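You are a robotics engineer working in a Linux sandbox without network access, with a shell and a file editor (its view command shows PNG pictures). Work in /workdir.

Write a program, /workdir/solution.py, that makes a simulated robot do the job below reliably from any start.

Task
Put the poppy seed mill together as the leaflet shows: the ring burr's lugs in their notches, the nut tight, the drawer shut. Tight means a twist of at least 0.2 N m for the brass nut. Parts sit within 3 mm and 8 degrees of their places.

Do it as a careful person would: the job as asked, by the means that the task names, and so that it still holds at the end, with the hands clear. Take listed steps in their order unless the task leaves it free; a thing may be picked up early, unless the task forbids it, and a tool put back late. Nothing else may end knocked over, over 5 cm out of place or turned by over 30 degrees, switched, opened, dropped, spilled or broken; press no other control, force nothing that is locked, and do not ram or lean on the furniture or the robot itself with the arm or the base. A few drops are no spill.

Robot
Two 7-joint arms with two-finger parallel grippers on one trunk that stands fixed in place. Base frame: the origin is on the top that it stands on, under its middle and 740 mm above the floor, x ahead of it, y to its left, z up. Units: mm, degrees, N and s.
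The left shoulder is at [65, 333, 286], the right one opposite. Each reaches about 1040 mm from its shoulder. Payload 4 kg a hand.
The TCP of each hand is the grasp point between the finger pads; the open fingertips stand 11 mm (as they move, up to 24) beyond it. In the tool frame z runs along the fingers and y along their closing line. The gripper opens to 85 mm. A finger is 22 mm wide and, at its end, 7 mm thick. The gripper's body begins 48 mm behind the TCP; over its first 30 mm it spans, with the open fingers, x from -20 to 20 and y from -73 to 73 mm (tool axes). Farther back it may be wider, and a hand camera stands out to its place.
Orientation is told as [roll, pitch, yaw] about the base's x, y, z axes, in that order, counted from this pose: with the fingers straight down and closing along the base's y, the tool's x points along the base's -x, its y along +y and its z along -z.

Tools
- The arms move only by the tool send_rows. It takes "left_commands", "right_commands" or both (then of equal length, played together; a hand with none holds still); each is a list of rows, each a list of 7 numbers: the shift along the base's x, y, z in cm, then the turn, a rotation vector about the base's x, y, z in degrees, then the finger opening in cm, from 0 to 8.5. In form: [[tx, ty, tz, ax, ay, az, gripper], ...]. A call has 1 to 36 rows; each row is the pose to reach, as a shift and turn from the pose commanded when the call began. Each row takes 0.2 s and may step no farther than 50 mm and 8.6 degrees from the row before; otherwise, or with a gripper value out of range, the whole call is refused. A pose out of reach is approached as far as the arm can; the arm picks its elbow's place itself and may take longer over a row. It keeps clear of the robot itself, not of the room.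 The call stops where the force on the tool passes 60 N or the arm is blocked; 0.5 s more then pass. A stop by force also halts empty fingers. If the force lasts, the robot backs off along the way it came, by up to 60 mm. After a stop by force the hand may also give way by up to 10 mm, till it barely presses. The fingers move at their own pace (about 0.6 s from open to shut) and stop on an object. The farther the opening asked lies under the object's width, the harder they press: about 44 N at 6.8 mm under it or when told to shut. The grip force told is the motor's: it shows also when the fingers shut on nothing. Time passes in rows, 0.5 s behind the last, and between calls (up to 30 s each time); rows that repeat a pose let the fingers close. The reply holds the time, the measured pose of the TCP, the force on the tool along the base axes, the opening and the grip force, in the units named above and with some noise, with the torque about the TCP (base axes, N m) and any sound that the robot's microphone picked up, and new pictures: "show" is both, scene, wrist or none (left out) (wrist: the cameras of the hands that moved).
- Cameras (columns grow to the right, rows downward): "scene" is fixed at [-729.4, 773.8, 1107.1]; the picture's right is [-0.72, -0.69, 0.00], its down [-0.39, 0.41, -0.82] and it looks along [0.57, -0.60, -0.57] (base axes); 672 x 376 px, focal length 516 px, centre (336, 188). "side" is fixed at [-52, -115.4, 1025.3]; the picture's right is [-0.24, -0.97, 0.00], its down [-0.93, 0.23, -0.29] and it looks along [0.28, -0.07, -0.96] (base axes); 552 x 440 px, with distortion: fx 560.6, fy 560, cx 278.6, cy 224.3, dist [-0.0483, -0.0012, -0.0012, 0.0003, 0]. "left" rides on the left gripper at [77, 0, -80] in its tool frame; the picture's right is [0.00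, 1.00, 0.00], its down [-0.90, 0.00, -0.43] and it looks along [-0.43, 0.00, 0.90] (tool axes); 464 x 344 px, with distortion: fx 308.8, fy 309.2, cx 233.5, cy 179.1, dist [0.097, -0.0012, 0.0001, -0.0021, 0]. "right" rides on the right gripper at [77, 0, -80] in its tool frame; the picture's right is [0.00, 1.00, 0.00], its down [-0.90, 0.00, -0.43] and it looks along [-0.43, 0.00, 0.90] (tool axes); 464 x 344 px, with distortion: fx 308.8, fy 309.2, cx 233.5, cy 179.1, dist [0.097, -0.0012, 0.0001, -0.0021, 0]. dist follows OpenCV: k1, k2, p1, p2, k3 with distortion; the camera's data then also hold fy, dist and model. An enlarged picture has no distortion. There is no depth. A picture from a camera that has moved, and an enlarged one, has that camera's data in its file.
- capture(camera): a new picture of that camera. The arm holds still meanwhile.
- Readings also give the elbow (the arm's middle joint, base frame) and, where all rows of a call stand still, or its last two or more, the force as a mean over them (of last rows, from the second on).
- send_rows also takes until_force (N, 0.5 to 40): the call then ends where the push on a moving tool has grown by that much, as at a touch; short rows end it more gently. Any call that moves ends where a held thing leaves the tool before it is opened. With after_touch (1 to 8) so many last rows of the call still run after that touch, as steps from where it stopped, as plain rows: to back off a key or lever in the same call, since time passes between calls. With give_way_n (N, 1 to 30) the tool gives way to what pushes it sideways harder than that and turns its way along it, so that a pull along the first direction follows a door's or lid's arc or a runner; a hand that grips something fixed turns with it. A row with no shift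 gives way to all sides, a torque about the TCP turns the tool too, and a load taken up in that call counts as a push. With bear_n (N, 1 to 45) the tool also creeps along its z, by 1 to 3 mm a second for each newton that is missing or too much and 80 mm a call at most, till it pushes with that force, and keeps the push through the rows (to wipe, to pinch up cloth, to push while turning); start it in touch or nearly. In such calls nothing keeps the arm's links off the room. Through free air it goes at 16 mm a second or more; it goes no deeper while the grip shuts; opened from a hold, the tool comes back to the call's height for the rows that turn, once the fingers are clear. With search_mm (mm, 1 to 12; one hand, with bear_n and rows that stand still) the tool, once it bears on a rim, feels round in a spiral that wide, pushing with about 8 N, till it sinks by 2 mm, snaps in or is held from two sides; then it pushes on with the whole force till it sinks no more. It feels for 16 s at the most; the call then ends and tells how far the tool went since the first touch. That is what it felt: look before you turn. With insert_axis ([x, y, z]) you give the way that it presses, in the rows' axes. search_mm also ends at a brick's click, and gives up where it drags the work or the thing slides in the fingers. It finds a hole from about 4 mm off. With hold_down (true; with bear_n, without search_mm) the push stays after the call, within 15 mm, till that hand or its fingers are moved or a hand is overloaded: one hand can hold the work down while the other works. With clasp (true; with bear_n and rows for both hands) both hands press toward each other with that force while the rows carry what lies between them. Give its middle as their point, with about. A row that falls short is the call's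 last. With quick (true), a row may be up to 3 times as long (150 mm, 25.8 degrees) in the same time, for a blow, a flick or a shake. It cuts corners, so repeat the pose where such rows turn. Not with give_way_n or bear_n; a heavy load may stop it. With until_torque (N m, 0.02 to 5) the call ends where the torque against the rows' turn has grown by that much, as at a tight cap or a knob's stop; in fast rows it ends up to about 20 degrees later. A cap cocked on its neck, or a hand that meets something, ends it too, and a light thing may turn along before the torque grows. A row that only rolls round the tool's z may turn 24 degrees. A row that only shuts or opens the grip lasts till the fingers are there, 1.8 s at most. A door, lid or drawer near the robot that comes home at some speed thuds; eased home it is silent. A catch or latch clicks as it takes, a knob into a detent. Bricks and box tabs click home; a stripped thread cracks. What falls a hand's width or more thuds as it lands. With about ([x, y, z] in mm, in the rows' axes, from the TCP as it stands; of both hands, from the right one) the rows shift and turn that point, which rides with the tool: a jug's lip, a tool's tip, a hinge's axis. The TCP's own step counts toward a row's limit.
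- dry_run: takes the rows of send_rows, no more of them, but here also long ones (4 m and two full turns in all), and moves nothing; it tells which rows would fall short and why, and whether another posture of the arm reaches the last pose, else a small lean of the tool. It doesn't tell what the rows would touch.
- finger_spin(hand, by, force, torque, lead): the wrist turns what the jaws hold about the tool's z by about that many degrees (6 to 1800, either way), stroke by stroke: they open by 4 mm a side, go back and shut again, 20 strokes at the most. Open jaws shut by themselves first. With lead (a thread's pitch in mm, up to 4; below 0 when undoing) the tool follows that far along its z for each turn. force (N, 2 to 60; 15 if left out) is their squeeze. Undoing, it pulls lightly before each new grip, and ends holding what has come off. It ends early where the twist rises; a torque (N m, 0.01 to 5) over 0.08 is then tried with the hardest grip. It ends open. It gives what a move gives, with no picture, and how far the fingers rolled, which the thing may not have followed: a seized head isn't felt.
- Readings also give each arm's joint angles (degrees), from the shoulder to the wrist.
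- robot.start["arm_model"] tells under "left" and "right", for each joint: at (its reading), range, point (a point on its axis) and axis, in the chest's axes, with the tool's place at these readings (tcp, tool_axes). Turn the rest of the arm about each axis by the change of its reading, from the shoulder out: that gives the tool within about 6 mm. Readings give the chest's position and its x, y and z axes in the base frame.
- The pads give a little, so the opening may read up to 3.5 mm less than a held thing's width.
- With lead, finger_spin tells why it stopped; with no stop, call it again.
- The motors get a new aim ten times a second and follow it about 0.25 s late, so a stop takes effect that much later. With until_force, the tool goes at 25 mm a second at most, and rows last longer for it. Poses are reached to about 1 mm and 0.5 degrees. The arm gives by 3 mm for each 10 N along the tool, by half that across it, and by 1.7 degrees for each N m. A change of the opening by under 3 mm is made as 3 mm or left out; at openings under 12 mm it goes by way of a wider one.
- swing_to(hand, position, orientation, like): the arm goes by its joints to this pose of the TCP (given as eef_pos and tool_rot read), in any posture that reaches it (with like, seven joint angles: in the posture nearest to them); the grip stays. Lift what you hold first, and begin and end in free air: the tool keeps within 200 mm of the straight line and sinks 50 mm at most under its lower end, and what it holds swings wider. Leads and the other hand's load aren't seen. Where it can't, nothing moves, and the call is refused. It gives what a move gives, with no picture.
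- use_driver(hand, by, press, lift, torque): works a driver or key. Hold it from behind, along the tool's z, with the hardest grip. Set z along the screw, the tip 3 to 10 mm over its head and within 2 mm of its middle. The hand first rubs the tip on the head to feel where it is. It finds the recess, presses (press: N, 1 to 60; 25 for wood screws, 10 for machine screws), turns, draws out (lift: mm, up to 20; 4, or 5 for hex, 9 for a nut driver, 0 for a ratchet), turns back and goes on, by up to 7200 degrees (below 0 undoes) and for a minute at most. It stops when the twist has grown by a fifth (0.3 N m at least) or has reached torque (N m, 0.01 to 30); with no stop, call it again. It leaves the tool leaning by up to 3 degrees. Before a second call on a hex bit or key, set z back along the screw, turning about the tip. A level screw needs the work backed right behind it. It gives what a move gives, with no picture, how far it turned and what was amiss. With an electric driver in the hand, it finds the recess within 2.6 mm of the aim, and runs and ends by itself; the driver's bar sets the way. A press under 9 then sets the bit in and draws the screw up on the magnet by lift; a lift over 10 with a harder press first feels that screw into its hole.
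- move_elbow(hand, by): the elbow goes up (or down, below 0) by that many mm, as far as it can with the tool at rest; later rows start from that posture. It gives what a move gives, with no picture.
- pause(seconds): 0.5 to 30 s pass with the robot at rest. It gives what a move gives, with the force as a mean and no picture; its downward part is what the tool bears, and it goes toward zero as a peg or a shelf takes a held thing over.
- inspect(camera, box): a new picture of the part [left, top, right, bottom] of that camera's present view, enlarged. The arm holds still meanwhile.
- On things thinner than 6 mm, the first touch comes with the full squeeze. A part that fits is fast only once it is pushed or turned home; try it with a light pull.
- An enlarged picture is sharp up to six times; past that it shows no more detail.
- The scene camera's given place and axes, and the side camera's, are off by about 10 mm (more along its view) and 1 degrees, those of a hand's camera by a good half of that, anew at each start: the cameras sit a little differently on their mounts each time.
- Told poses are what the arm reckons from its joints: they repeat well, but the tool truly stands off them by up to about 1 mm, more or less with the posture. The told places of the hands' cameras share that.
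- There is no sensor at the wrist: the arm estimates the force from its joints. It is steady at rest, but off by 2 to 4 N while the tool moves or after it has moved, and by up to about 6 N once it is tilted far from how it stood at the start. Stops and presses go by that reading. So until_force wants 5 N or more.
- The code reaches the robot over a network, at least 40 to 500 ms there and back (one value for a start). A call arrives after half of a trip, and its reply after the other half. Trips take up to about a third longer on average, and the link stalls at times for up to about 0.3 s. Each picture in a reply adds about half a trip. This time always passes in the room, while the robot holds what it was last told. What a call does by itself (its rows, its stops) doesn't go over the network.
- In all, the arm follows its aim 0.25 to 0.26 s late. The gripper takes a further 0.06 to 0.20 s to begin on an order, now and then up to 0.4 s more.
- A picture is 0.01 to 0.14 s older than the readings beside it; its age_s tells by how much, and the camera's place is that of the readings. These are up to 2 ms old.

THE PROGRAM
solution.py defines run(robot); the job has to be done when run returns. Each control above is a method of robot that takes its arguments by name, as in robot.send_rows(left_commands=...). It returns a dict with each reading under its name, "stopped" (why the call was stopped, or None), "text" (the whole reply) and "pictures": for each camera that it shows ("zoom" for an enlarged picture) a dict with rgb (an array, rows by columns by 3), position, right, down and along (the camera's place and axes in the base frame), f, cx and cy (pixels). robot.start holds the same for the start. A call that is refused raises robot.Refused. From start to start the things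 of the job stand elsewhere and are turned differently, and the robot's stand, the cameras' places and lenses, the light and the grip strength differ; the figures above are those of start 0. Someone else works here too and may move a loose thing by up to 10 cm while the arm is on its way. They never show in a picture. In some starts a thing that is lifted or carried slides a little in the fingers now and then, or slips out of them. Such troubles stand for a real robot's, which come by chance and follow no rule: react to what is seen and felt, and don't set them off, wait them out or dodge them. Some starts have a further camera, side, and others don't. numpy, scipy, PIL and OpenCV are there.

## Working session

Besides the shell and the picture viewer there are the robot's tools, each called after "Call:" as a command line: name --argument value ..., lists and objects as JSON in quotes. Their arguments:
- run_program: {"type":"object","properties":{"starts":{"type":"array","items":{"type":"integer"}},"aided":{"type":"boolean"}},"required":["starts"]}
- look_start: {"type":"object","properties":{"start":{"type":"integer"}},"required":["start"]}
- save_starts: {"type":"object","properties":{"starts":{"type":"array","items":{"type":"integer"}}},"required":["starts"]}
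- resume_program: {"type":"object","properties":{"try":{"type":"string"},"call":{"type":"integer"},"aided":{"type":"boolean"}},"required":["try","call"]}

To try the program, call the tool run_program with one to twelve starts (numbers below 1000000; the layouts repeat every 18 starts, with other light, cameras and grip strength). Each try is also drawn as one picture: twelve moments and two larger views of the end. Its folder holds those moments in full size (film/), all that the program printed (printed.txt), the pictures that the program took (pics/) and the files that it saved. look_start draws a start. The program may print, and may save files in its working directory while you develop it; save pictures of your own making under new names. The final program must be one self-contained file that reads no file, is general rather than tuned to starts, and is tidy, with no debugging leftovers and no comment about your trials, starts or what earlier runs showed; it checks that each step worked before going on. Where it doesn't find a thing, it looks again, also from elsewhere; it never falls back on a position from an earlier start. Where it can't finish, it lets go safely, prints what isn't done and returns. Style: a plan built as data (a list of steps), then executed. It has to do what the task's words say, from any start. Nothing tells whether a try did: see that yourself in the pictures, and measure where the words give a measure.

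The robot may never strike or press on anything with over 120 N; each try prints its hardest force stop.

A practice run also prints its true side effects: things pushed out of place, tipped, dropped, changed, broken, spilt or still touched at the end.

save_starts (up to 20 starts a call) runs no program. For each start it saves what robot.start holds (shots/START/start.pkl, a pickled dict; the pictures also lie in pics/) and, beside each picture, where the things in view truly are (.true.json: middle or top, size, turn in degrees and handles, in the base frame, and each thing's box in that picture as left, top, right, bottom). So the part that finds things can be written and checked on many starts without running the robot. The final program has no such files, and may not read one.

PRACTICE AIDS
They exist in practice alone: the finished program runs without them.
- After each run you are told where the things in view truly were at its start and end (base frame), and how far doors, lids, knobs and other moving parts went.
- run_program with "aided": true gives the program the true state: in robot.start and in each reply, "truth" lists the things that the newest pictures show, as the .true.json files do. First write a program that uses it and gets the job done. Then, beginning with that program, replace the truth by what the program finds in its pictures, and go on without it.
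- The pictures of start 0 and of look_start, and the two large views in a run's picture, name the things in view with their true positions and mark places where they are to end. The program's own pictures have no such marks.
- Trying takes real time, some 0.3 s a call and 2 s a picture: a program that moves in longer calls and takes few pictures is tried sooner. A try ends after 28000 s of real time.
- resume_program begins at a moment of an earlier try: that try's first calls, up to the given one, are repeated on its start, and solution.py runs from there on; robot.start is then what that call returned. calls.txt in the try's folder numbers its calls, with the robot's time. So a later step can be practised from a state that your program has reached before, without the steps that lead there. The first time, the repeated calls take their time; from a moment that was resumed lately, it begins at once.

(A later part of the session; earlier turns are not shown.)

```bash
cd /workdir && cat src/c_vision.py
```

```text
# ------------------------------------------------------------------------------------ vision

LEAST_SWING, LEAST_SLIDE = 2.0, 1.8   # smaller moves in the fingers are within the error of one view
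TIPPED = 20.0                       # a part that leans by more lies on its side


def sample(image, pixels):
    """Bilinear samples of an image at pixels (..., 2)."""
    flat = pixels.reshape(len(pixels), -1, 2).astype(np.float32)
    values = cv2.remap(image, flat, None, cv2.INTER_LINEAR, borderMode=cv2.BORDER_REPLICATE)
    return values.reshape(*pixels.shape[:-1], -1)


def edge_field(tones):
    """Edge directions as doubled angles, of length 1 on a clear edge and near 0 in the grain."""
    dx, dy = cv2.Scharr(tones, -1, 1, 0) / 32, cv2.Scharr(tones, -1, 0, 1) / 32
    xx, yy, xy = (dx * dx).sum(2), (dy * dy).sum(2), (dx * dy).sum(2)
    energy = xx + yy
    grain = 5 * np.median(energy[energy > 0]) + 2e-5 if energy.any() else 1.0
    return np.dstack([xx - yy, 2 * xy]) / (energy + grain)[..., None]


def doubled(normals):
    return np.stack([normals[..., 0] ** 2 - normals[..., 1] ** 2,
                     2 * normals[..., 0] * normals[..., 1]], -1)


@dataclass
class Camera:
    """A hand camera: where it is told to sit on the tool, and how far it truly sits off that."""
    on_tool: np.ndarray
    error: np.ndarray = field(default_factory=lambda: np.zeros(6))
    calibrated: bool = False


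def picture_pose(picture):
    axes = np.array([picture["right"], picture["down"], picture["along"]]).T
    return frame(picture["position"], Rotation.from_matrix(axes).as_matrix())


def stitched(tiles):
    """One picture made of overlapping enlargements from one place, evened out in exposure."""
    focal = tiles[0]["f"]
    spans = [(np.array([[0, 0], t["rgb"].shape[1::-1]]) - [t["cx"], t["cy"]]) * focal / t["f"]
             for t in tiles]
    low, high = np.min(spans, (0, 1)), np.max(spans, (0, 1))
    size = tuple(np.floor(high - low).astype(int))
    whole, filled = np.zeros((*size[::-1], 3), np.float32), np.zeros(size[::-1], bool)
    for tile, span in zip(tiles, spans):
        scale = focal / tile["f"]
        warp = np.c_[scale * np.eye(2), span[0] - low + (scale - 1) / 2]
        piece = cv2.warpAffine(tile["rgb"].astype(np.float32), warp, size,
                               borderMode=cv2.BORDER_REPLICATE)
        covers = cv2.warpAffine(np.ones(tile["rgb"].shape[:2], np.float32), warp, size) > 0.99
        shared = covers & filled
        if shared.any():
            piece *= np.median((whole[shared] + 1) / (piece[shared] + 1), axis=0)
        whole[~filled] = piece[~filled]
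        filled |= covers
    return {**tiles[0], "rgb": whole, "f": focal, "cx": -low[0], "cy": -low[1]}


class View:
    """An undistorted picture from a hand camera; `fingers` are the bodies that block it."""

    def __init__(self, picture, camera, fingers=()):
        self.rgb = np.asarray(picture["rgb"], np.float32)
        self.focal, self.centre = picture["f"], np.array([picture["cx"], picture["cy"]]) - 0.5
        self.told, self.camera, self.fingers = picture_pose(picture), camera, list(fingers)

    @property
    def pose(self):
        return self.told @ nudge(self.camera.error)

    @cached_property
    def logs(self):
        return np.log(cv2.GaussianBlur(self.rgb, (0, 0), 0.8) + 12)

    @cached_property
    def tones(self):
        """Brightness and three channels of colour, all free of the exposure."""
        light = self.logs.mean(2, keepdims=True)
        return np.dstack([light, 1.5 * (self.logs - light)])

    @cached_property
    def hues(self):
        """Redness, yellowness and brightness, with the colour cast of the greys taken out."""
        hues = np.dstack([-np.diff(self.logs, axis=2), self.tones[..., 0]])
        pale = hues[::4, ::4].reshape(-1, 3)
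        pale = pale[(np.abs(pale[:, :2]).max(1) < 0.16) & (pale[:, 2] >= np.median(pale[:, 2]))]
        if len(pale) > 200:
            hues[..., :2] -= np.median(pale[:, :2], axis=0)
        return hues

    @cached_property
    def field(self):
        return edge_field(self.tones)

    def project(self, points, pose=None):
        pose = self.pose if pose is None else pose
        local = (points - pose[:3, 3]) @ pose[:3, :3]
        return local[..., :2] / np.maximum(local[..., 2:], 1) * self.focal + self.centre

    def scale(self, point):
        """Pixels per mm at a point."""
        return self.focal / np.linalg.norm(point - self.pose[:3, 3])

    def frames(self, pixels):
        return ((pixels > 2) & (pixels < np.array(self.rgb.shape[1::-1]) - 3)).all(-1)

    def sees(self, points, bodies=()):
        """Which points lie in the picture, hidden neither by the bodies nor by the fingers."""
        rays = self.pose[:3, 3] - points
        near = points[:, None] + unit(rays)[:, None] * np.geomspace(0.8, 110, 50)[:, None]
        far = self.pose[:3, 3] - unit(rays)[:, None] * np.arange(70, 150, 4.0)[:, None]
        beyond = np.arange(70, 150, 4.0) > np.linalg.norm(rays, axis=1)[:, None]
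        return (self.frames(self.project(points)) & (distance_to(bodies, near).min(1) > -0.5)
                & ((distance_to(self.fingers, far) > 1.0) | beyond).all(1))

    def from_above(self, image, z, corner, size, step):
        """The image laid on the level z; pixel (i, j) lies at x, y = corner + step * (i, j)."""
        pose = self.pose
        lens = np.array([[self.focal, 0, self.centre[0]], [0, self.focal, self.centre[1]], [0, 0, 1]])
        plane = np.c_[[step, 0, 0], [0, step, 0], np.r_[corner, z] - pose[:3, 3]]
        warp = lens @ pose[:3, :3].T @ plane
        flags = cv2.INTER_LINEAR | cv2.WARP_INVERSE_MAP
        covered = cv2.warpPerspective(np.ones(image.shape[:2], np.uint8), warp, size,
                                      flags=cv2.WARP_INVERSE_MAP)
        return cv2.warpPerspective(image, warp, size, flags=flags, borderMode=cv2.BORDER_REPLICATE), covered

    def footprint(self, z):
        """The lowest and highest x, y that the picture shows on the level z."""
        pose, (height, width) = self.pose, self.rgb.shape[:2]
        corners = (np.array([[0, 0], [width, 0], [0, height], [width, height]]) - self.centre) / self.focal
        rays = unit(np.c_[corners, np.ones(4)] @ pose[:3, :3].T)
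        points = pose[:2, 3] + rays[:, :2] * (pose[2, 3] - z) / np.maximum(-rays[:, 2:], 0.35)
        return points.min(0), points.max(0)


def visible_edges(view, shape, pose, others=()):
    edges = shape.outline(carry(invert(pose), view.pose[None, :3, 3])[0])
    return edges[view.sees(carry(pose, edges[:, :3]), [(pose, shape.solids), *others])]


def edges_in_picture(view, edges, pose):
    """Pixels and unit normals of edge samples, for one pose or for many."""
    pixels = view.project(carry(pose, edges[:, :3]))
    along = view.project(carry(pose, edges[:, :3] + 0.1 * edges[:, 3:])) - pixels
    return pixels, unit(along[..., ::-1] * [1, -1])


def agreement(view, edges, poses, slack=0.3):
    """How well the picture shows the edges at each pose: 1 for all of them, 0 by chance."""
    if len(edges) < 12:
        return np.zeros(len(poses))
    pixels, normals = edges_in_picture(view, edges, poses)
    reach = max(0.5, slack * view.scale(poses[0, :3, 3]))
    found = [(sample(view.field, pixels + side * reach * normals) * doubled(normals)).sum(-1)
             for side in (-1, 0, 1)]
    return np.max(found, 0).mean(1)


def match_edges(view, edges, pose, reach):
    """Look for each edge sample within reach (mm); gives the samples, pixels and normals found."""
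    pixels, normals = edges_in_picture(view, edges, pose)
    span = max(2, round(reach * view.scale(pose[:3, 3])))
    across = np.arange(-span - 1, span + 1.1, 0.5)
    strip = (pixels[:, None, None] + normals[:, None, None] * across[:, None, None]
             + (normals[:, ::-1] * [1, -1])[:, None, None] * np.arange(-2, 3)[:, None])
    profile = sample(view.tones, strip).mean(2)
    slope = np.linalg.norm(profile[:, 2:] - profile[:, :-2], axis=2)
    before, peak, after, across = slope[:, :-2], slope[:, 1:-1], slope[:, 2:], across[2:-2]
    merit = ((peak > before) & (peak >= after)) * np.sqrt(peak) * np.exp(-0.8 * (across / span) ** 2)
    rows, best = np.arange(len(edges)), merit.argmax(1)
    before, peak, after = before[rows, best], peak[rows, best], after[rows, best]
    offset = across[best] + 0.25 * np.clip((before - after) / np.minimum(before - 2 * peak + after, -1e-6), -2, 2)
    good = (peak > 0.02) & (merit[rows, best] > 0)
    return edges[good], (pixels + offset[:, None] * normals)[good], normals[good]


def misfit(view, matches, pose, eye=None):
    """Distances in mm from the matched samples to their edges in the picture."""
    edges, pixels, normals = matches
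    return ((view.project(carry(pose, edges[:, :3]), eye) - pixels) * normals).sum(1) / view.scale(pose[:3, 3])


def solve(residuals, start, spread, tolerance):
    """Robust least squares; each unknown is expected within its spread of zero (0 fixes it)."""
    values, spread = np.array(start, float), np.asarray(spread, float)
    free = np.flatnonzero(spread)
    prior = (0.5 / spread[free]) ** 2
    for _ in range(3):
        errors = residuals(values)
        slopes = np.array([residuals(values + 1e-3 * step) - errors
                           for step in np.eye(len(values))[free]]) / 1e-3
        weighted = slopes / (1 + (errors / tolerance) ** 2)
        values[free] -= np.linalg.solve(weighted @ slopes.T + np.diag(prior),
                                        weighted @ errors + prior * values[free])
    return values


def refine(view, shape, pose, spread, reaches=(2.5, 1.5, 0.8, 0.5), about=None, others=(), start=None):
    """Fit a pose to the picture's edges by a nudge in the frame `about`; gives it and its score."""
    about = pose if about is None else about
    rest, values = invert(about) @ pose, np.zeros(6) if start is None else start

    def nudged(vector):
        return about @ nudge(vector) @ rest

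    for index, reach in enumerate(reaches):
        if index % 2 == 0:
            edges = visible_edges(view, shape, nudged(values), others)
        if len(edges) < 12:
            return pose, 0.0
        matches = match_edges(view, edges, nudged(values), reach)
        values = solve(lambda v: misfit(view, matches, nudged(v)), values, spread, reach / 4)
    return nudged(values), agreement(view, edges, nudged(values)[None])[0]


def refine_best(view, shape, poses, spread, about, others, doubts=0.0):
    """Refine the one of many neighbouring poses that best agrees with the picture."""
    scores = agreement(view, visible_edges(view, shape, poses[len(poses) // 2], others), poses, 0.6)
    return refine(view, shape, poses[(scores - doubts).argmax()], spread, (1.5, 1.0, 0.7, 0.5), about, others)


def has_colour(colour, red, yellow, light):
    """Test hues; light is the brightness relative to the table round about."""
    grey = (np.abs(red) < 0.13) & (yellow > -0.26) & (yellow < 0.15)
    return {"green": (red < -0.1) & (yellow > -0.08),
            "wood": (red > 0.09) & (yellow > 0.08) & (yellow < 2.2 * red + 0.1),
            "brass": (yellow > 0.22) & (red > -0.05) & (yellow > 1.5 * red),
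            "steel": grey, "white": grey & (light > 0.03), "table": grey & (light > -0.33),
            "dim": grey & (light < -0.12), "dark": light < -0.45}[colour]


def colour_match(view, shape, pose, others=()):
    """The least share of a colour patch that shows its colour. A lying part has to end in time, too."""
    tipped = lean(pose) > TIPPED
    around = sample(view.hues, view.project(
        shape.centre(pose) + circle(shape.size + 9, -shape.middle[2], 32)[:, :3]))
    table, shares = [0, 0, np.percentile(around[:, 2], 60)], []
    for colour, patch in shape.cores if tipped else shape.colours:
        points = carry(pose, patch[:, :3])
        points = points[view.sees(points + 0.3 * UP, others if tipped else [(pose, shape.solids), *others])]
        if len(points) >= 3:
            shares.append(has_colour(colour, *(sample(view.hues, view.project(points)) - table).T).mean())
            if tipped:
                shares.append(1.3 - 1.5 * has_colour(colour, *(around - table).T).mean())
    return min(shares, default=0.0)


def clashes(shape, pose, others):
    return (distance_to(others, carry(pose, shape.face[:, :3])) < -1).mean() > 0.15


def credit(view, shape, pose, score, others):
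    """How far to believe edges that fit with a score: the colours must suit, and the place be free."""
    shown = view.sees(carry(pose, shape.face[:, :3]), others).mean()
    colour = colour_match(view, shape, pose, others)
    if score < 0.45 or colour < 0.55 or shown < 0.4 or clashes(shape, pose, others):
        return 0.0
    return score * colour * (0.5 + 0.5 * shown)


def likeliest(sightings):
    """The best of the (pose, score) pairs; None if there is none to believe."""
    return max((found for found in sightings if found and found[1] > 0), key=lambda item: item[1], default=None)


def face_candidates(view, shape, z, count):
    """Scores and upright poses on the level z at which the shape's face best matches the picture."""
    level, step = z + np.median(shape.face[:, 2]), np.clip(shape.size / 40, 0.6, 1.2)
    low, high = view.footprint(level)
    half = int((np.abs(shape.face[:, :2] - shape.middle[:2]).max() * 1.45) / step) + 2
    size = tuple(((high - low) / step).astype(int) + 1)
    blur = max(0.3, 0.5 * step * view.scale(np.r_[(low + high) / 2, level]))
    tones, covered = view.from_above(cv2.GaussianBlur(view.tones, (0, 0), blur), level, low, size, step)
    directions = cv2.GaussianBlur(edge_field(tones * covered[..., None]), (0, 0), 0.8)
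    directions *= cv2.erode(covered, np.ones((5, 5)))[..., None]
    directions = cv2.copyMakeBorder(directions, *[half] * 4, cv2.BORDER_CONSTANT)

    def template(yaw):
        rotation, image = turn("z", yaw)[:2, :2], np.zeros((2 * half + 1, 2 * half + 1, 2), np.float32)
        spots = np.round((shape.face[:, :2] - shape.middle[:2]) @ rotation.T / step).astype(int) + half
        np.add.at(image, (spots[:, 1], spots[:, 0]), -doubled(shape.face[:, 3:5] @ rotation.T))
        return image / len(spots)

    poses = []
    for yaws in np.arange(0, 360, 4 if shape.size > 30 else 12).reshape(3, -1) if shape.face_period else [[0]]:
        scores = np.array([cv2.matchTemplate(directions, template(yaw), cv2.TM_CCORR) for yaw in yaws])
        best = scores.max(0)
        for _ in range(count):
            _, score, _, (i, j) = cv2.minMaxLoc(best)
            if score < 0.2:
                break
            cv2.circle(best, (i, j), int(0.5 * shape.size / step), -1, -1)
            poses.append((score, shift(*(low + step * np.array([i, j])), z)
                          @ turn("z", yaws[scores[:, j, i].argmax()]) @ shift(-shape.middle[0])))
    return poses


def best_heading(view, shape, pose, others=()):
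    """The pose turned so that the details off its face match best."""
    poses = np.array([pose @ turn("z", yaw) for yaw in np.arange(0, shape.period, 1.5)])
    pixels, normals = edges_in_picture(view, shape.edges, poses)
    found = (sample(view.field, pixels) * doubled(normals)).sum(-1)
    for first in range(0, len(poses), 6):
        some = poses[min(first + 3, len(poses) - 1)]
        found[first:first + 6] *= view.sees(carry(some, shape.edges[:, :3]), [(some, shape.solids), *others])
    return poses[found.sum(1).argmax()]


def detect(view, shape, others=(), count=6):
    """Where the shape stands on the table: (pose, score), or None if the view does not show it."""
    spread = [20, 20, 0.1 if view.camera.calibrated else 15, 0, 0, 10 if shape.period else 0]
    face, found = replace(shape, edges=shape.edges[:0], flanks=[]), []
    levels = [0] if view.camera.calibrated else range(-30, 31, 6)
    candidates = [item for z in levels for item in face_candidates(view, shape, z, count)
                  if colour_match(view, shape, item[1], others) > 0.3]
    for _, pose in sorted(candidates, key=lambda item: -item[0])[:count]:
        pose, _ = refine(view, face, pose, [*spread[:5], 10 if shape.face_period else 0], others=others)
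        if shape.period and not shape.face_period:
            pose = best_heading(view, shape, pose, others)
        pose, score = refine(view, shape, pose, spread, (1.8, 1.2, 0.8, 0.5), others=others)
        found.append((pose, credit(view, shape, pose, score, others)))
    return likeliest(found)


def follow_push(view, shape, pose, pivot, others, reach=4.0):
    """The pose and score of a part that may have been shifted level, or turned about a point."""
    about, steps = frame(pivot), np.arange(-reach, reach + 0.1)
    yaws = np.arange(-15, 15.1) if shape.period or lean(pose) > TIPPED else [0]
    turned = np.array([about @ turn("z", yaw) @ invert(about) @ pose for yaw in yaws])
    poses = np.concatenate([moved(turned, (x, y, 0)) for x in steps for y in steps])
    return refine_best(view, shape, poses, [2, 2, 0.2, 0, 0, 2 * (len(yaws) > 1)], about, others)


def detect_tipped(view, shape, others):
    """Where the shape lies on its side: (pose, score), or None if the view does not show it."""
    found = []
    for rest in shape.rests:
        candidates = [item for item in face_candidates(view, shape.lying(rest), 0, int(400 / shape.size))
                      if colour_match(view, shape, item[1] @ rest, others) > 0.3]
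        for _, spot in sorted(candidates, key=lambda item: -item[0])[:8]:
            pose, score = follow_push(view, shape, spot @ rest, spot[:3, 3], others, min(shape.size / 4, 8))
            found.append((pose, credit(view, shape, pose, score, others)))
    return likeliest(found)


def follow_slide(view, shape, pose, pads, others):
    """The pose and score of a held part, which may have swung or sunk between the pads."""
    spread = np.array([1, 1, 0, 0.3, 0, 0.5])
    still = refine(view, shape, pose, spread, (2.0, 1.2, 0.8, 0.5), pads, others)
    sinks, swings = np.arange(-1, 12.1), np.arange(-24, 24.1, 1.5)
    swung = np.array([pads @ turn("y", swing) @ invert(pads) @ pose for swing in swings])
    slid = refine_best(view, shape, np.concatenate([moved(swung, -sink * UP) for sink in sinks]),
                       spread + [0, 0, 0, 0, 1, 0], pads, others,
                       np.add.outer(np.abs(sinks) / 150, np.abs(swings) / 200).ravel())
    change = invert(pads) @ slid[0] @ invert(pose) @ pads
    clear = lean(change) > LEAST_SWING or np.linalg.norm(change[:3, 3]) > LEAST_SLIDE
    return slid if clear and slid[1] > still[1] + 0.08 else still


def find_along(view, shape, poses, others):
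    """The pose and score of a part that is at one of the poses, or near it."""
    def score(pose):
        return agreement(view, visible_edges(view, shape, pose, others), pose[None], 0.7)[0]

    pose = max(poses, key=score)
    if shape.period and not shape.face_period:
        pose = best_heading(view, shape, pose, others)
    pose, fit = refine(view, shape, pose, [1, 1, 1.5, 1.5, 3, 3 if shape.period else 0], others=others)
    return pose, fit * colour_match(view, replace(shape, colours=shape.colours[:1]), pose, others)


def leaflet_foot(views, mill):
    """The foot of the leaflet's easel in the mill's frame: the nearest long edge behind the mill."""
    edge = lines([(0, -150, 2), (0, 150, 2)], 60)
    for distance in np.arange(68, 140, 1.0):
        poses = np.array([mill @ shift(distance) @ turn("z", yaw) for yaw in np.arange(-8, 8.1, 0.5)])
        for view in views:
            shown = edge[view.sees(carry(mill @ shift(distance), edge[:, :3]), [(mill, MILL.solids)])]
            scores = agreement(view, shown, poses)
            if len(shown) > 30 and scores.max() > 0.65:
                return invert(mill) @ poses[scores.argmax()]
    return None


def calibrate(sightings, mill, doubt):
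    """Find a camera's mounting error and the mill's pose from (view, pose seen in it) pairs."""
    camera, mill = sightings[0][0].camera, moved(mill, -mill[2, 3] * UP)
    values, spread = np.r_[camera.error, np.zeros(6)], [6, 6, 12, 0.7, 0.7, 0.7, doubt, doubt, 0, 0, 0, 5]

    def residuals(vector):
        return np.concatenate([misfit(view, found, mill @ nudge(vector[6:]), view.told @ nudge(vector[:6]))
                               for (view, _), found in zip(sightings, matches)])

    for reach in (2.0, 1.5, 1.0, 0.6):
        matches = [match_edges(view, visible_edges(view, MILL, pose), pose, min(reach, 1.2))
                   for view, pose in sightings]
        values = solve(residuals, values, spread, 2 * reach if reach == 2 else reach / 4)
        camera.error = values[:6]
        sightings = [(view, mill @ nudge(values[6:])) for view, _ in sightings]
    return sightings[0][1], np.median(np.abs(residuals(values)))
```

```bash
cd /workdir && cat src/d_arm.py src/e_world.py
```

```text
# -------------------------------------------------------------------------------------- arms

WIDE_OPEN = 85.0


def fingertips(opening):
    """How far the fingertips stand beyond the TCP; they swing on 57 mm links."""
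    return 24.2 - 57.15 + np.sqrt(57.15 ** 2 - (opening / 2 - 6) ** 2)


def finger_solids(opening):
    tip, gap = fingertips(opening), opening / 2
    return [solid for side in (-1, 1) for solid in (
        box((-11.5, 11.5), (side * gap, side * (gap + 9)), (tip - 16, tip + 0.5)),
        box((-13, 13), (side * gap, side * (gap + 15)), (tip - 38, tip - 16)),
        box((-20, 20), (side * gap, side * (gap + 28)), (tip - 70, tip - 38)))]


class Chain:
    """An arm's kinematics, with its elbow kept up in the plane of shoulder and wrist."""
    FREE = [0, 1, 3, 4, 5, 6]

    def __init__(self, model, chest):
        self.rest, self.limits = np.array(model["at"]), np.array(model["range"])
        self.axes, self.points = unit(np.array(model["axis"])), np.array(model["point"]) + chest
        self.tool = frame(np.array(model["tcp"]) + chest, np.array(model["tool_axes"]).T)
        self.roll_sense = np.sign(self.axes[6] @ self.tool[:3, 2])

    def forward(self, joints):
        """The tool's poses, and each joint's point and axis, for joint angles (n, 7)."""
        links, points, axes = np.tile(np.eye(4), (len(joints), 1, 1)), [], []
        for angle, point, axis in zip(np.radians(joints - self.rest).T, self.points, self.axes):
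            points.append(links[:, :3, :3] @ point + links[:, :3, 3])
            axes.append(links[:, :3, :3] @ axis)
            links[:, :3, :3] = links[:, :3, :3] @ Rotation.from_rotvec(angle[:, None] * axis).as_matrix()
            links[:, :3, 3] = points[-1] - links[:, :3, :3] @ point
        return links @ self.tool, np.stack(points, 1), np.stack(axes, 1)

    def inverse(self, poses):
        """Joint angles for tool poses, and how far within their limits (below 0: out of reach)."""
        wrist = poses[:, :3, 3] - 310 * poses[:, :3, 2] - self.points[0]
        joints = np.tile([0, 25, 0, 90, 0, 65, 0.0], (len(poses), 1))
        joints[:, 0] = self.axes[0, 2] * np.degrees(np.arctan2(wrist[:, 1], wrist[:, 0]))
        twist = (invert(self.forward(joints)[0]) @ poses).transpose(1, 2, 0)
        joints[:, 6] = heading(twist) * self.roll_sense
        for _ in range(14):
            tools, points, axes = self.forward(joints)
            turns = Rotation.from_matrix(poses[:, :3, :3] @ tools[:, :3, :3].transpose(0, 2, 1))
            error = np.hstack([(poses - tools)[:, :3, 3] / 300, turns.as_rotvec()])
            slopes = np.dstack([np.cross(axes, tools[:, None, :3, 3] - points) / 300, axes])[:, self.FREE]
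            step = np.linalg.solve(slopes @ slopes.transpose(0, 2, 1) + 1e-3 * np.eye(6),
                                   slopes @ error[..., None])[..., 0]
            joints[:, self.FREE] += np.degrees(step / np.maximum(1, 2 * np.abs(step).max(1, keepdims=True)))
            joints[:, 3] = joints[:, 3].clip(5, 170)
        joints = (joints + 180) % 360 - 180
        margin = np.minimum(joints - self.limits[:, 0], self.limits[:, 1] - joints).min(1)
        return joints, np.where(np.linalg.norm(error, axis=1) < 3e-3, margin, -99)


class Arm:
    """One arm with its gripper and camera."""

    def __init__(self, robot, side):
        self.robot, self.side = robot, side
        self.chain = Chain(robot.start["arm_model"][side], np.array(robot.start["chest position"]))
        self.read(robot.start)
        self.opening, self.lens = min(self.width, WIDE_OPEN), robot.start["pictures"][side]
        self.camera = Camera(invert(self.pose) @ picture_pose(self.lens))

    def read(self, reply):
        rotation = Rotation.from_euler("xyz", reply[f"{self.side}_tool_rot"], degrees=True)
        self.pose = frame(reply[f"{self.side}_eef_pos"], rotation.as_matrix()) @ FINGERS_DOWN
        self.joints = np.array(reply[f"{self.side}_joint angles"])
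        self.force = np.array(reply[f"{self.side}_contact_force"])
        self.width = reply[f"{self.side}_grip_width"]
        return reply

    @property
    def pads(self):
        """The pose of the spot between the finger pads that holds a part."""
        return self.pose @ shift(z=fingertips(self.width) - 6)

    def check(self, stopped):
        if stopped:
            raise Setback(f"the {self.side} arm was stopped: {stopped}")

    def swing(self, joints):
        """Go to joint angles in free air, in legs short enough to need no detour."""
        poses = self.chain.forward(np.linspace(self.joints, joints, 13))[0]
        path = poses[:, :3, 3]
        chord = np.linspace(path[0], path[-1], 13)
        if np.linalg.norm(path - chord, axis=1).max() > 130 or path[:, 2].min() < chord[:, 2].min() - 30:
            self.swing((self.joints + joints) / 2)
            return self.swing(joints)
        angles = Rotation.from_matrix((poses[-1] @ FINGERS_DOWN)[:3, :3]).as_euler("xyz", degrees=True)
        self.check(self.read(self.robot.swing_to(hand=self.side, position=path[-1].tolist(),
                                                 orientation=angles.tolist(), like=joints.tolist()))["stopped"])

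    def send(self, steps, **options):
        """Run rows given as shifts in mm and turns; gives why they were stopped, if they were."""
        rows = [[*(step[:3] / 10).tolist(), *step[3:].tolist(), self.opening / 10]
                for step in np.asarray(steps, float)]
        return self.read(self.robot.send_rows(**{f"{self.side}_commands": rows}, **options))["stopped"]

    def move(self, offset, spin=(0, 0, 0), pace=25.0, **options):
        """Shift and turn the tool in a straight line, by at most `pace` mm a row."""
        count = int(max(min(np.linalg.norm(offset) / pace, 34), np.linalg.norm(spin) / 6)) + 1
        return self.send(np.outer(np.arange(1, count + 1) / count, np.r_[offset, spin]), **options)

    def go(self, pose, pace=25.0, **options):
        spin = Rotation.from_matrix(pose[:3, :3] @ self.pose[:3, :3].T).as_rotvec(degrees=True)
        return self.move((pose - self.pose)[:3, 3], spin, pace, **options)

    def reach(self, pose):
        """Go to a pose in free air."""
        self.check(self.go(pose))

    def follow(self, route):
        """Pass in free air through poses that lie one row apart."""
        for poses in np.array_split(route, len(route) // 22 + 1):
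            spins = Rotation.from_matrix(poses[:, :3, :3] @ self.pose[:3, :3].T).as_rotvec(degrees=True)
            self.check(self.send(np.c_[(poses - self.pose)[:, :3, 3], spins]))

    def settle(self, pose):
        """Go to a pose in free air, and take up what the arm falls short of it."""
        for _ in range(3):
            self.reach(pose)
            if np.abs(pose - self.pose)[:3, 3].max() < 0.25:
                return

    def grip(self, opening):
        self.opening = float(np.clip(opening, 0, WIDE_OPEN))
        self.send(np.zeros((2, 6)))

    def view(self, picture):
        return View(picture, self.camera, [(self.pose, finger_solids(self.width))])

    def enlarge(self, corners):
        return self.robot.inspect(camera=self.side, box=[float(c) for c in corners])["pictures"]["zoom"]

    def look(self, point, radius):
        """An enlarged view of what lies within a radius of a point."""
        eye = self.pose @ self.camera.on_tool @ nudge(self.camera.error)
        x, y, z = carry(invert(eye), point[None])[0]
        size = np.array(self.lens["rgb"].shape[1::-1])
        half = size * np.clip(self.lens["f"] * radius / z / size[1], 1 / 12, 1 / 2)
        middle = np.array([self.lens["cx"], self.lens["cy"]]) + self.lens["f"] * np.array([x, y]) / z
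        middle = np.clip(middle, half, size - half)
        return self.view(self.enlarge([*(middle - half), *(middle + half)]))

    def look_round(self):
        """The camera's whole view at twice its resolution."""
        size = np.array(self.lens["rgb"].shape[1::-1])
        tile = size // 2 + 6
        corners = [(size - tile) * [i, j] for j in (0, 1) for i in (0, 1)]
        return self.view(stitched([self.enlarge([*corner, *(corner + tile)]) for corner in corners]))

    def eye_on(self, point, distance, slant, spin=0.0, bearing=None):
        """The tool pose at which the camera looks at a point from a distance.

        The hand slants back from the bearing (its shoulder's to the point, if left out). With no
        spin about its own axis its camera is outermost, and looks straight down at a slant of 25.
        """
        if bearing is None:
            bearing = np.degrees(np.arctan2(*(point - self.chain.points[0])[1::-1]))
        pose = turn("z", bearing) @ turn("y", -slant) @ turn("z", 180 + spin) @ FINGERS_DOWN
        return moved(pose, point - carry(pose @ self.camera.on_tool, distance * UP[None])[0])


# ------------------------------------------------------------------------------- obstacles

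def hand_spheres(opening):
    """The hand as spheres (x, y, z, radius) in the tool frame."""
    tip, gap = fingertips(opening), opening / 2
    pads = [(x, gap + 3.5, tip - 3.5, 3.5) for x in (-8.5, -3, 3, 8.5)]
    pads += [(x, gap + r, tip - back, r) for back, r in ((11, 5), (21, 6), (31, 7)) for x in (r - 12, 12 - r)]
    links = [(x, y, z, r) for x in (-7, 7) for y, z, r in (
        (gap + 16, tip - 50, 13), (gap / 2 + 33, tip / 2 - 62, 13), (min(gap + 35, 58), -76, 15))]
    links += [(0, 24, -68, 20), (0, 24, -92, 20), (78, 12, -94, 21), (55, 28, -149, 24)]
    middle = [(0, 0, -67, 20), (0, 0, -120, 39), (0, 0, -160, 42), (0, 0, -210, 47), (0, 0, -260, 47),
              (-44, 0, -98, 21), (48, 0, -105, 16), (55, 0, -149, 24)]
    flip = [1, -1, 1, 1]
    return np.vstack([pads, np.multiply(pads, flip), links, np.multiply(links, flip), middle])


TRANSIT = 240.0
PARKING = {"left": (300, 570, 400), "right": (230, -625, 400)}
TRUNK = [(shift(), [rod(50, 0, 45), rod(30, 0, 105), box((-110, 75), (-27, 27), (0, 105))]),
         (shift(-6, 0, 105) @ turn("y", -13), [rod(24, 0, 700)])]
UPPER_ARMS = {"left": (shift(60, 330), [rod(52, 0, 760)]), "right": (shift(60, -330), [rod(52, 0, 760)])}
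EASEL = [Solid([(-0.82, 0, 0.57), UP, (-1, 0, 0), (0, 1, 0), (0, -1, 0)], [4, 270, 4, 250, 250])]


def clearance(bodies, poses, spheres):
    """The least gap between spheres that ride on each pose and the bodies."""
    return (distance_to(bodies, carry(poses, spheres[:, :3])) - spheres[:, 3]).min(-1)


def bottom(poses, spheres):
    """The height of the lowest of the spheres that ride on each pose."""
    return (carry(poses, spheres[:, :3])[..., 2] - spheres[:, 3]).min(-1)


def postures(arm, poses):
    """Joint angles for tool poses, and the play left to the joints' ends and to the robot's body."""
    joints, margin = arm.chain.inverse(poses)
    links = arm.chain.forward(joints)[1][:, 2:6]
    links = np.hstack([links, (links[:, 1:] + links[:, :-1]) / 2])
    body = TRUNK + [upper_arm for side, upper_arm in UPPER_ARMS.items() if side != arm.side]
    return joints, np.minimum(margin, (distance_to(body, links).min(1) - 64) / 1.2)


def raised(poses):
    """The poses lifted to the transit height, where they lie below it."""
    return moved(poses, np.maximum(TRANSIT - poses[..., 2, 3:], 0) * UP)


@dataclass
class Bench:
    """What is known to stand on the table. The easel and fitted parts are in the mill's frame."""
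    mill: np.ndarray = None
    easel: np.ndarray = field(default_factory=lambda: shift(78))
    loose: dict = field(default_factory=dict)
    fitted: dict = field(default_factory=dict)
    work_area: np.ndarray = None    # the hull of where the job's things stood: a, b, c of its sides

    def with_loose(self, shape, pose):
        return replace(self, loose={**self.loose, shape: pose})

    def with_fitted(self, parts):
        fitted = self.fitted | {part.shape: part.seat for part in parts}
        return replace(self, fitted=fitted,
                       loose={shape: pose for shape, pose in self.loose.items() if shape not in fitted})

    def mark_work_area(self):
        rims = [carry(pose, circle(0.8 * shape.size, 0, 12, *shape.middle[:2])[:, :3])
                for shape, pose in {MILL: self.mill, **self.loose}.items()]
        self.work_area = ConvexHull(np.vstack(rims)[:, :2]).equations

    def beyond_work_area(self, points):
        """How far points lie outside the work area, where other things may stand."""
        return (points[..., :2] @ self.work_area[:, :2].T + self.work_area[:, 2]).max(-1)

    def straying(self, poses, spheres):
        """How far spheres that ride on each pose reach out over the table where it is not known."""
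        points = carry(poses, spheres[:, :3])
        return (np.minimum(self.beyond_work_area(points), 100 - points[..., 2]) + spheres[:, 3]).max(-1)

    def things(self, but=None):
        placed = {} if self.mill is None else {MILL: self.mill}
        placed |= self.loose | {shape: self.mill @ seat for shape, seat in self.fitted.items()}
        return [(pose, shape.solids) for shape, pose in placed.items() if shape is not but]

    def obstacles(self, arm, but=None):
        parked = [(shift(x, y, z), [rod(110, -30, 500)]) for side, (x, y, z) in PARKING.items()
                  if side != arm.side]
        behind = [] if self.mill is None else [(self.mill @ self.easel, EASEL)]
        return [*self.things(but), *TRUNK, *UPPER_ARMS.values(), *parked, *behind]
```

```bash
cd /workdir && cat src/f_planner.py
```

```text
# ---------------------------------------------------------------------------- choosing a grasp

HOVER = 75.0
TILTS = (0, 12, -12, 25, -25, 35, -35)
RIGHTED = 48.0                      # a round part that is let go at this lean falls on its underside
AWKWARD = 9.0                       # above this cost a part is first moved to a handier place


@dataclass(eq=False)
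class Grip:
    tool: np.ndarray                # the tool's pose in the part's frame
    width: float
    cost: float

    @property
    def opening(self):
        return min(self.width + 12, WIDE_OPEN)


def pinches(width, low, yaws=(0,), x=0.0, cost=0.0, tilts=TILTS):
    """Grips from above, across a part, with the fingertips `low` over its underside."""
    return [Grip(shift(x) @ turn("z", yaw)
                 @ shift(-np.clip(tilt / 4, -5, 5), 0, low + 11 * abs(np.sin(np.radians(tilt))))
                 @ turn("y", tilt) @ FINGERS_DOWN @ shift(z=-fingertips(width)), width, cost + (tilt / 15) ** 2)
            for yaw in yaws for tilt in tilts]


def round_pinches(width, low):
    """Grips on a small round part; where room is short, it may lie off the middle of the pads."""
    return pinches(width, low) + [grip for x in (-4, 4)
                                  for grip in pinches(width, low, x=x, cost=1.5, tilts=(0, 6, -6, 12, -12))]


def lying_crank_pinches():
    """Slanting grips on the knob, which suit the crank lying and standing; and grips on its lying arm."""
    on_knob = [Grip(shift(CRANK_ARM, 0, 27) @ turn("x", side * slant) @ turn("z", yaw) @ FINGERS_DOWN
                    @ shift(z=2.5 - fingertips(22.5)), 22.5, (slant - 42) ** 2 / 200)
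               for side in (-1, 1) for yaw in (90, 270) for slant in (22, 32, 42, 52, 60)]
    on_arm = [Grip(shift(35, 0, 6) @ turn("x", roll) @ turn("z", yaw) @ turn("y", tilt) @ FINGERS_DOWN
                   @ shift(z=5 - abs(tilt) / 6 - fingertips(7)), 7.0, (tilt / 15) ** 2)
              for roll in (-90, 90) for yaw in (0, 180) for tilt in TILTS[:5]]
    return on_knob + on_arm


def wheel_pinches(shape, width, z, thickness=None):
    """Grips on a round part that lies on its side: across its rim at z, and on its flat faces."""
    half_way = (lean(shape.rests[0]) + RIGHTED) / 2
    on_rim = [Grip(shift(z=z) @ turn("y", slant - half_way) @ turn("z", yaw) @ FINGERS_DOWN
                   @ shift(z=4 - fingertips(width)), width, (slant / 15) ** 2)
              for yaw in (0, 180) for slant in (0, 10, -10, -20)]
    on_faces = [Grip(shift(z=z) @ turn("y", -90) @ turn("z", yaw) @ FINGERS_DOWN
                     @ shift(z=-2 - fingertips(thickness)), thickness, 2.0) for yaw in (90, 270) if thickness]
    return on_rim + on_faces


def wall_pinches(tilts):
    """Grips on the funnel's sloping wall."""
    return [Grip(shift(45.75, 0, 40) @ turn("y", 29) @ turn("z", yaw) @ turn("y", tilt) @ FINGERS_DOWN
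                 @ shift(z=20 - abs(tilt) / 6 - fingertips(4)), 4.0, abs(tilt) / 12)
            for yaw in (90, 270) for tilt in tilts]


def plate_pinches():
    """Grips on the top of the drawer's front plate, just clear of its knob and its side walls."""
    return [Grip(shift(-4, 0, KNOB_Z) @ turn("x", tilt) @ shift(y=tilt / 10) @ turn("z", yaw) @ FINGERS_DOWN
                 @ shift(z=-10.5 - fingertips(8)), 8.0, 2 + (tilt / 25) ** 2)
            for yaw in (90, 270) for tilt in TILTS]


def knob_touches():
    """Tool poses in the drawer's frame at which the tip of the shut fingers touches its knob."""
    return np.array([shift(KNOB_END, 0, KNOB_Z + 2.5) @ turn("x", roll) @ turn("y", -tilt) @ shift(-11)
                     @ turn("z", yaw) @ FINGERS_DOWN @ shift(z=-fingertips(0))
                     for roll in (0, 15, -15, 30, -30) for tilt in (12, 18, 24) for yaw in (0, 180)])


def knob_sag(back):
    """How far the knob hangs low, at the most, with the drawer wedged in the play of its opening."""
    return min(4.5 * (back + 24) / max(DRAWER_LENGTH + 4 - back, 1), 15)


@dataclass(eq=False)
class Part:
    """A part and how it goes into the mill; distances count back from its seat along `way`."""
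    shape: Shape
    seat: np.ndarray                # its pose in the mill's frame
    grips: list
    entry: float                    # where it is still well clear of the mill
    mouth: float                    # just before its close fit begins
    release: float                  # where the fingers let go of it
    rest: float                     # where, at the farthest, it then has to stand
    trials: list                    # the offsets (x, y, z, turn) from its seat to try in turn
    landmark: tuple                 # the point of it to look at once it is fitted
    focus: tuple                    # the point of the mill to look at while it goes in
    way: tuple = (0, 0, -1)
    sags: tuple = (0,)              # the angles at which it may hang when it is part of the way in
    side_grips: tuple = ()          # the grips for it when it has fallen over
    rim: float = 0.0                # the radius on which it is then stood, leaning; 0 to stand it upright


@dataclass(eq=False)
class Transfer:
    """A way to take a part to a goal."""
    cost: float
    arm: Arm
    grip: Grip
    source: np.ndarray
    spin: np.ndarray
    goal: np.ndarray


def path_costs(bench, arm, shape, paths, opening, wanted_gap):
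    """How ill each path of tool poses (n, k, 4, 4) suits the arm, and the wrist's roll on it.

    The cost is infinite if the path cannot be taken. Its last four poses span the arm's postures.
    """
    spheres = hand_spheres(opening)
    gap = clearance(bench.obstacles(arm, shape), paths, spheres).min(1)
    margin, roll = np.full(len(paths), -1.0), np.zeros(len(paths))
    clear = np.flatnonzero((gap > 1.5) & (bottom(paths, spheres).min(1) > 0.5))
    if len(clear):
        joints, margins = postures(arm, paths[clear, -4:].reshape(-1, 4, 4))
        margin[clear], roll[clear] = margins.reshape(-1, 4).min(1), joints[::4, 6]
    cost = (6 * np.maximum(1 - gap / wanted_gap, 0) ** 2 + np.maximum(25 - margin, 0) ** 2 / 100
            + np.maximum(bench.straying(paths, spheres).max(1) - 25, 0) / 10)
    return np.where(margin > 4, cost, np.inf), roll


def pick_paths(tools):
    """In along the fingers from the hover, and straight up with the part."""
    hover = tools @ shift(z=-HOVER)
    return np.stack([*[tools @ shift(z=-back) for back in (20, 45)],
                     *[moved(tools, up * UP) for up in (30, 60, 100)],
                     tools, hover, raised(hover), raised(tools)], 1)


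def place_paths(tools, way, near, far):
    """In along the way from `far` to `near`, and out along the fingers and up."""
    line = [moved(tools, -way * back) for back in np.linspace(near, far, 6)]
    out = line[0] @ shift(z=-35)
    return np.stack([*line[1:-1], out, moved(out, 40 * UP),
                     line[0], raised(out), line[-1], raised(line[-1])], 1)


def best_transfer(bench, arms, shape, grips, goals, way, near, far, shunned=()):
    """The cheapest way for one of the arms to take a part to one of the goal poses.

    Shunned are the tool poses of grasps that did not work.
    """
    pose, spins, best = bench.loose[shape], shape.spins, None
    for arm in arms:
        for grip in sorted(grips, key=lambda grip: grip.cost):
            cost = grip.cost + (0 if arm is arms[0] else 0.5)
            if best and cost >= best.cost:
                break
            picks = pose @ spins @ grip.tool
            taking, roll_from = path_costs(bench, arm, shape, pick_paths(picks), grip.opening, 14)
            if np.isinf(taking).all():
                continue
            for failed in shunned:
                apart = np.linalg.norm((picks - failed)[:, :3] / [0.7, 0.7, 0.7, 12], axis=(1, 2))
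                taking += 2 * np.exp(-apart ** 2)
            leaving, roll_to = path_costs(bench, arm, shape, place_paths(goals @ grip.tool, way, near, far),
                                          grip.width + 9, 4)
            costs = cost + taking[:, None] + leaving + np.abs(roll_from[:, None] - roll_to) / 300
            spin, goal = np.unravel_index(costs.argmin(), costs.shape)
            if costs.min() < (best.cost if best else np.inf):
                best = Transfer(costs.min(), arm, grip, pose, spins[spin], goals[goal])
    return best


def plan_fitting(bench, arms, part, shunned=()):
    return best_transfer(bench, arms, part.shape, part.grips, bench.mill @ part.seat @ part.shape.spins,
                         bench.mill[:3, :3] @ part.way, part.release, part.entry, shunned)


def plan_pushing(bench, arms, part):
    """The arm and the tool's last pose for pushing the drawer shut; None if there is no room."""
    tools = bench.mill @ part.seat @ knob_touches()
    paths = place_paths(tools, bench.mill[:3, :3] @ part.way, 0, part.entry)
    costs = np.array([path_costs(bench, arm, part.shape, paths, 0, 14)[0] + (arm is not arms[0]) / 2
                      for arm in arms]) + np.abs(tools[:, :3, 1] @ UP) * 3
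    arm, tool = np.unravel_index(costs.argmin(), costs.shape)
    return (arms[arm], invert(bench.mill) @ tools[tool]) if np.isfinite(costs.min()) else None


def free_spots(bench, arms, shape):
    """Places between the things on the table, the roomiest and handiest first."""
    grid = np.stack(np.meshgrid(np.arange(100, 600, 15.0), np.arange(-700, 700, 15.0), [20.0]), -1)
    grid = grid.reshape(-1, 3)
    grid = grid[bench.beyond_work_area(grid) < -shape.size]
    room = distance_to(bench.obstacles(arms[0], shape), grid) - shape.size
    reach = np.array([np.linalg.norm(grid[:, :2] - arm.chain.points[0][:2], axis=1) for arm in arms])
    merit = np.minimum(room, 70) - np.maximum(np.abs(reach - 450) - 150, 0).sum(0) / 3
    spots = []
    for index in np.argsort(-merit):
        if room[index] > min(15, room.max() / 2) and all(np.linalg.norm(grid[index] - spot) > 70 for spot in spots):
            spots.append(grid[index])
    return [shift(x, y) for x, y, _ in spots[:4]]


def standing_places(bench, arms, shape):
    """Upright poses on all free spots, turned every way."""
    return np.array([spot @ turn("z", yaw) @ shift(-shape.middle[0])
                     for spot in free_spots(bench, arms, shape) for yaw in range(0, 360, 30)])


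def plan_righting(bench, arms, part, shunned=()):
    leaning = shift(z=part.rim * np.sin(np.radians(RIGHTED))) @ turn("y", RIGHTED if part.rim else 0)
    return best_transfer(bench, arms, part.shape, part.side_grips,
                         standing_places(bench, arms, part.shape) @ leaning, -UP, 0, 45, shunned)


def plan_setting_down(bench, arms, shape, grips, onward, shunned=()):
    """A way to move a part, as it lies, to where its onward move is easy; the cost is that of both."""
    pose, best = bench.loose[shape], None
    lying = moved(pose, -shape.centre(pose) * [1, 1, 0])
    for spot in free_spots(bench, arms, shape):
        for yaw in np.arange(0, 360 if lean(pose) > TIPPED else shape.period or 1, 45):
            goal = spot @ turn("z", yaw) @ lying
            second = onward(goal)
            first = second and best_transfer(bench, arms, shape, grips, goal @ shape.spins, -UP, 0, 45, shunned)
            if first and first.cost + second.cost < (best.cost if best else np.inf):
                best = replace(first, cost=first.cost + second.cost)
        if best and best.cost < AWKWARD:
            break
    return best


# ------------------------------------------------------------------------------ carrying a part

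LOW = 54.0                          # a load goes this high, clear of loose parts even if they were moved
LEEWAY = 18.0                       # the room that the hand and its load keep on their way
ROW_SHIFT, ROW_CLIMB, ROW_TURN = 20.0, 28.0, 7.0
BULGES = [(0, 0), (0, 35), (0, -35), (0, 70), (0, -70), (-70, 0), (-50, 50), (-50, -50)]


def draped(poses, bodies, spheres, leeways):
    """Rows of poses, lifted no more than it takes to keep off the bodies; None if that is too high."""
    poses, rows = poses.copy(), np.arange(len(poses))
    lifts, checked = np.zeros(len(poses)), np.zeros(len(poses))
    while poses[:, 2, 3].max() < TRANSIT + 40:
        poses[:, 2, 3] = (poses[:, 2, 3] + lifts - ROW_CLIMB * np.abs(rows[:, None] - rows)).max(1)
        new, checked = poses[:, 2, 3] > checked, poses[:, 2, 3].copy()
        short = leeways[new] - clearance(bodies, poses[new], spheres)
        lifts[new] = np.where(short > 0, short + 4, 0)
        if not lifts.any():
            return poses
    return None


def plan_route(bench, arm, goal, load):
    """Rows of tool poses that take a load to the goal or above it; None if there is no such way.

    A part that slips out should not fall far, nor on another, so the way is low and goes round them.
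    """
    bodies, spheres = bench.obstacles(arm), np.vstack([hand_spheres(arm.width), load])
    start, end = arm.pose[:3, 3], arm.chain.inverse(goal[None])[0][0]
    line = (goal[:3, 3] - start) * [1, 1, 0]
    turns = Rotation.from_matrix(arm.chain.forward(np.linspace(arm.joints, end, 20))[0][:, :3, :3])
    turning = np.degrees((turns[1:] * turns[:-1].inv()).magnitude().sum())
    first_gap, last_gap = clearance(bodies, np.array([arm.pose, goal]), spheres) - 2
    best_cost, best = np.inf, None
    for bulge in BULGES @ np.array([unit(line), np.cross(UP, unit(line))]):
        speed = max(np.linalg.norm(line + np.pi * side * bulge) for side in (-1, 1))
        rows = np.arange(int(max(speed / ROW_SHIFT, turning / ROW_TURN)) + 2)
        share = rows / rows[-1]
        poses = arm.chain.forward(np.linspace(arm.joints, end, len(rows)))[0]
        poses[:, :3, 3] = start * [1, 1, 0] + np.outer(share, line) + np.outer(np.sin(np.pi * share), bulge)
        poses[:, 2, 3] = np.minimum(LOW - bottom(poses, spheres), start[2] + ROW_CLIMB / 2 * rows)
        poses[[0, -1], 2, 3] = start[2], goal[2, 3]
        poses = draped(poses, bodies, spheres,
                       np.minimum(np.minimum(first_gap + 4 * rows, last_gap + 4 * rows[::-1]), LEEWAY))
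        if poses is None:
            continue
        over = distance_to(bench.things(), carry(poses, load[:, :3]) * [1, 1, 0] + 6 * UP).min(1) < 12
        cost = (poses[:, 2, 3] / 60 + 2 * over + np.maximum(bench.straying(poses, spheres) - 25, 0) / 10).sum()
        if cost < best_cost:
            joints, margins = postures(arm, poses)
            if margins.min() > 4 and np.abs(np.diff([arm.joints, *joints], axis=0)).max() < 45:
                rise = np.arange(poses[0, 2, 3] - start[2], 0, -ROW_CLIMB)[::-1]
                best_cost, best = cost, np.array([*[moved(arm.pose, up * UP) for up in rise], *poses[1:]])
    return best
```

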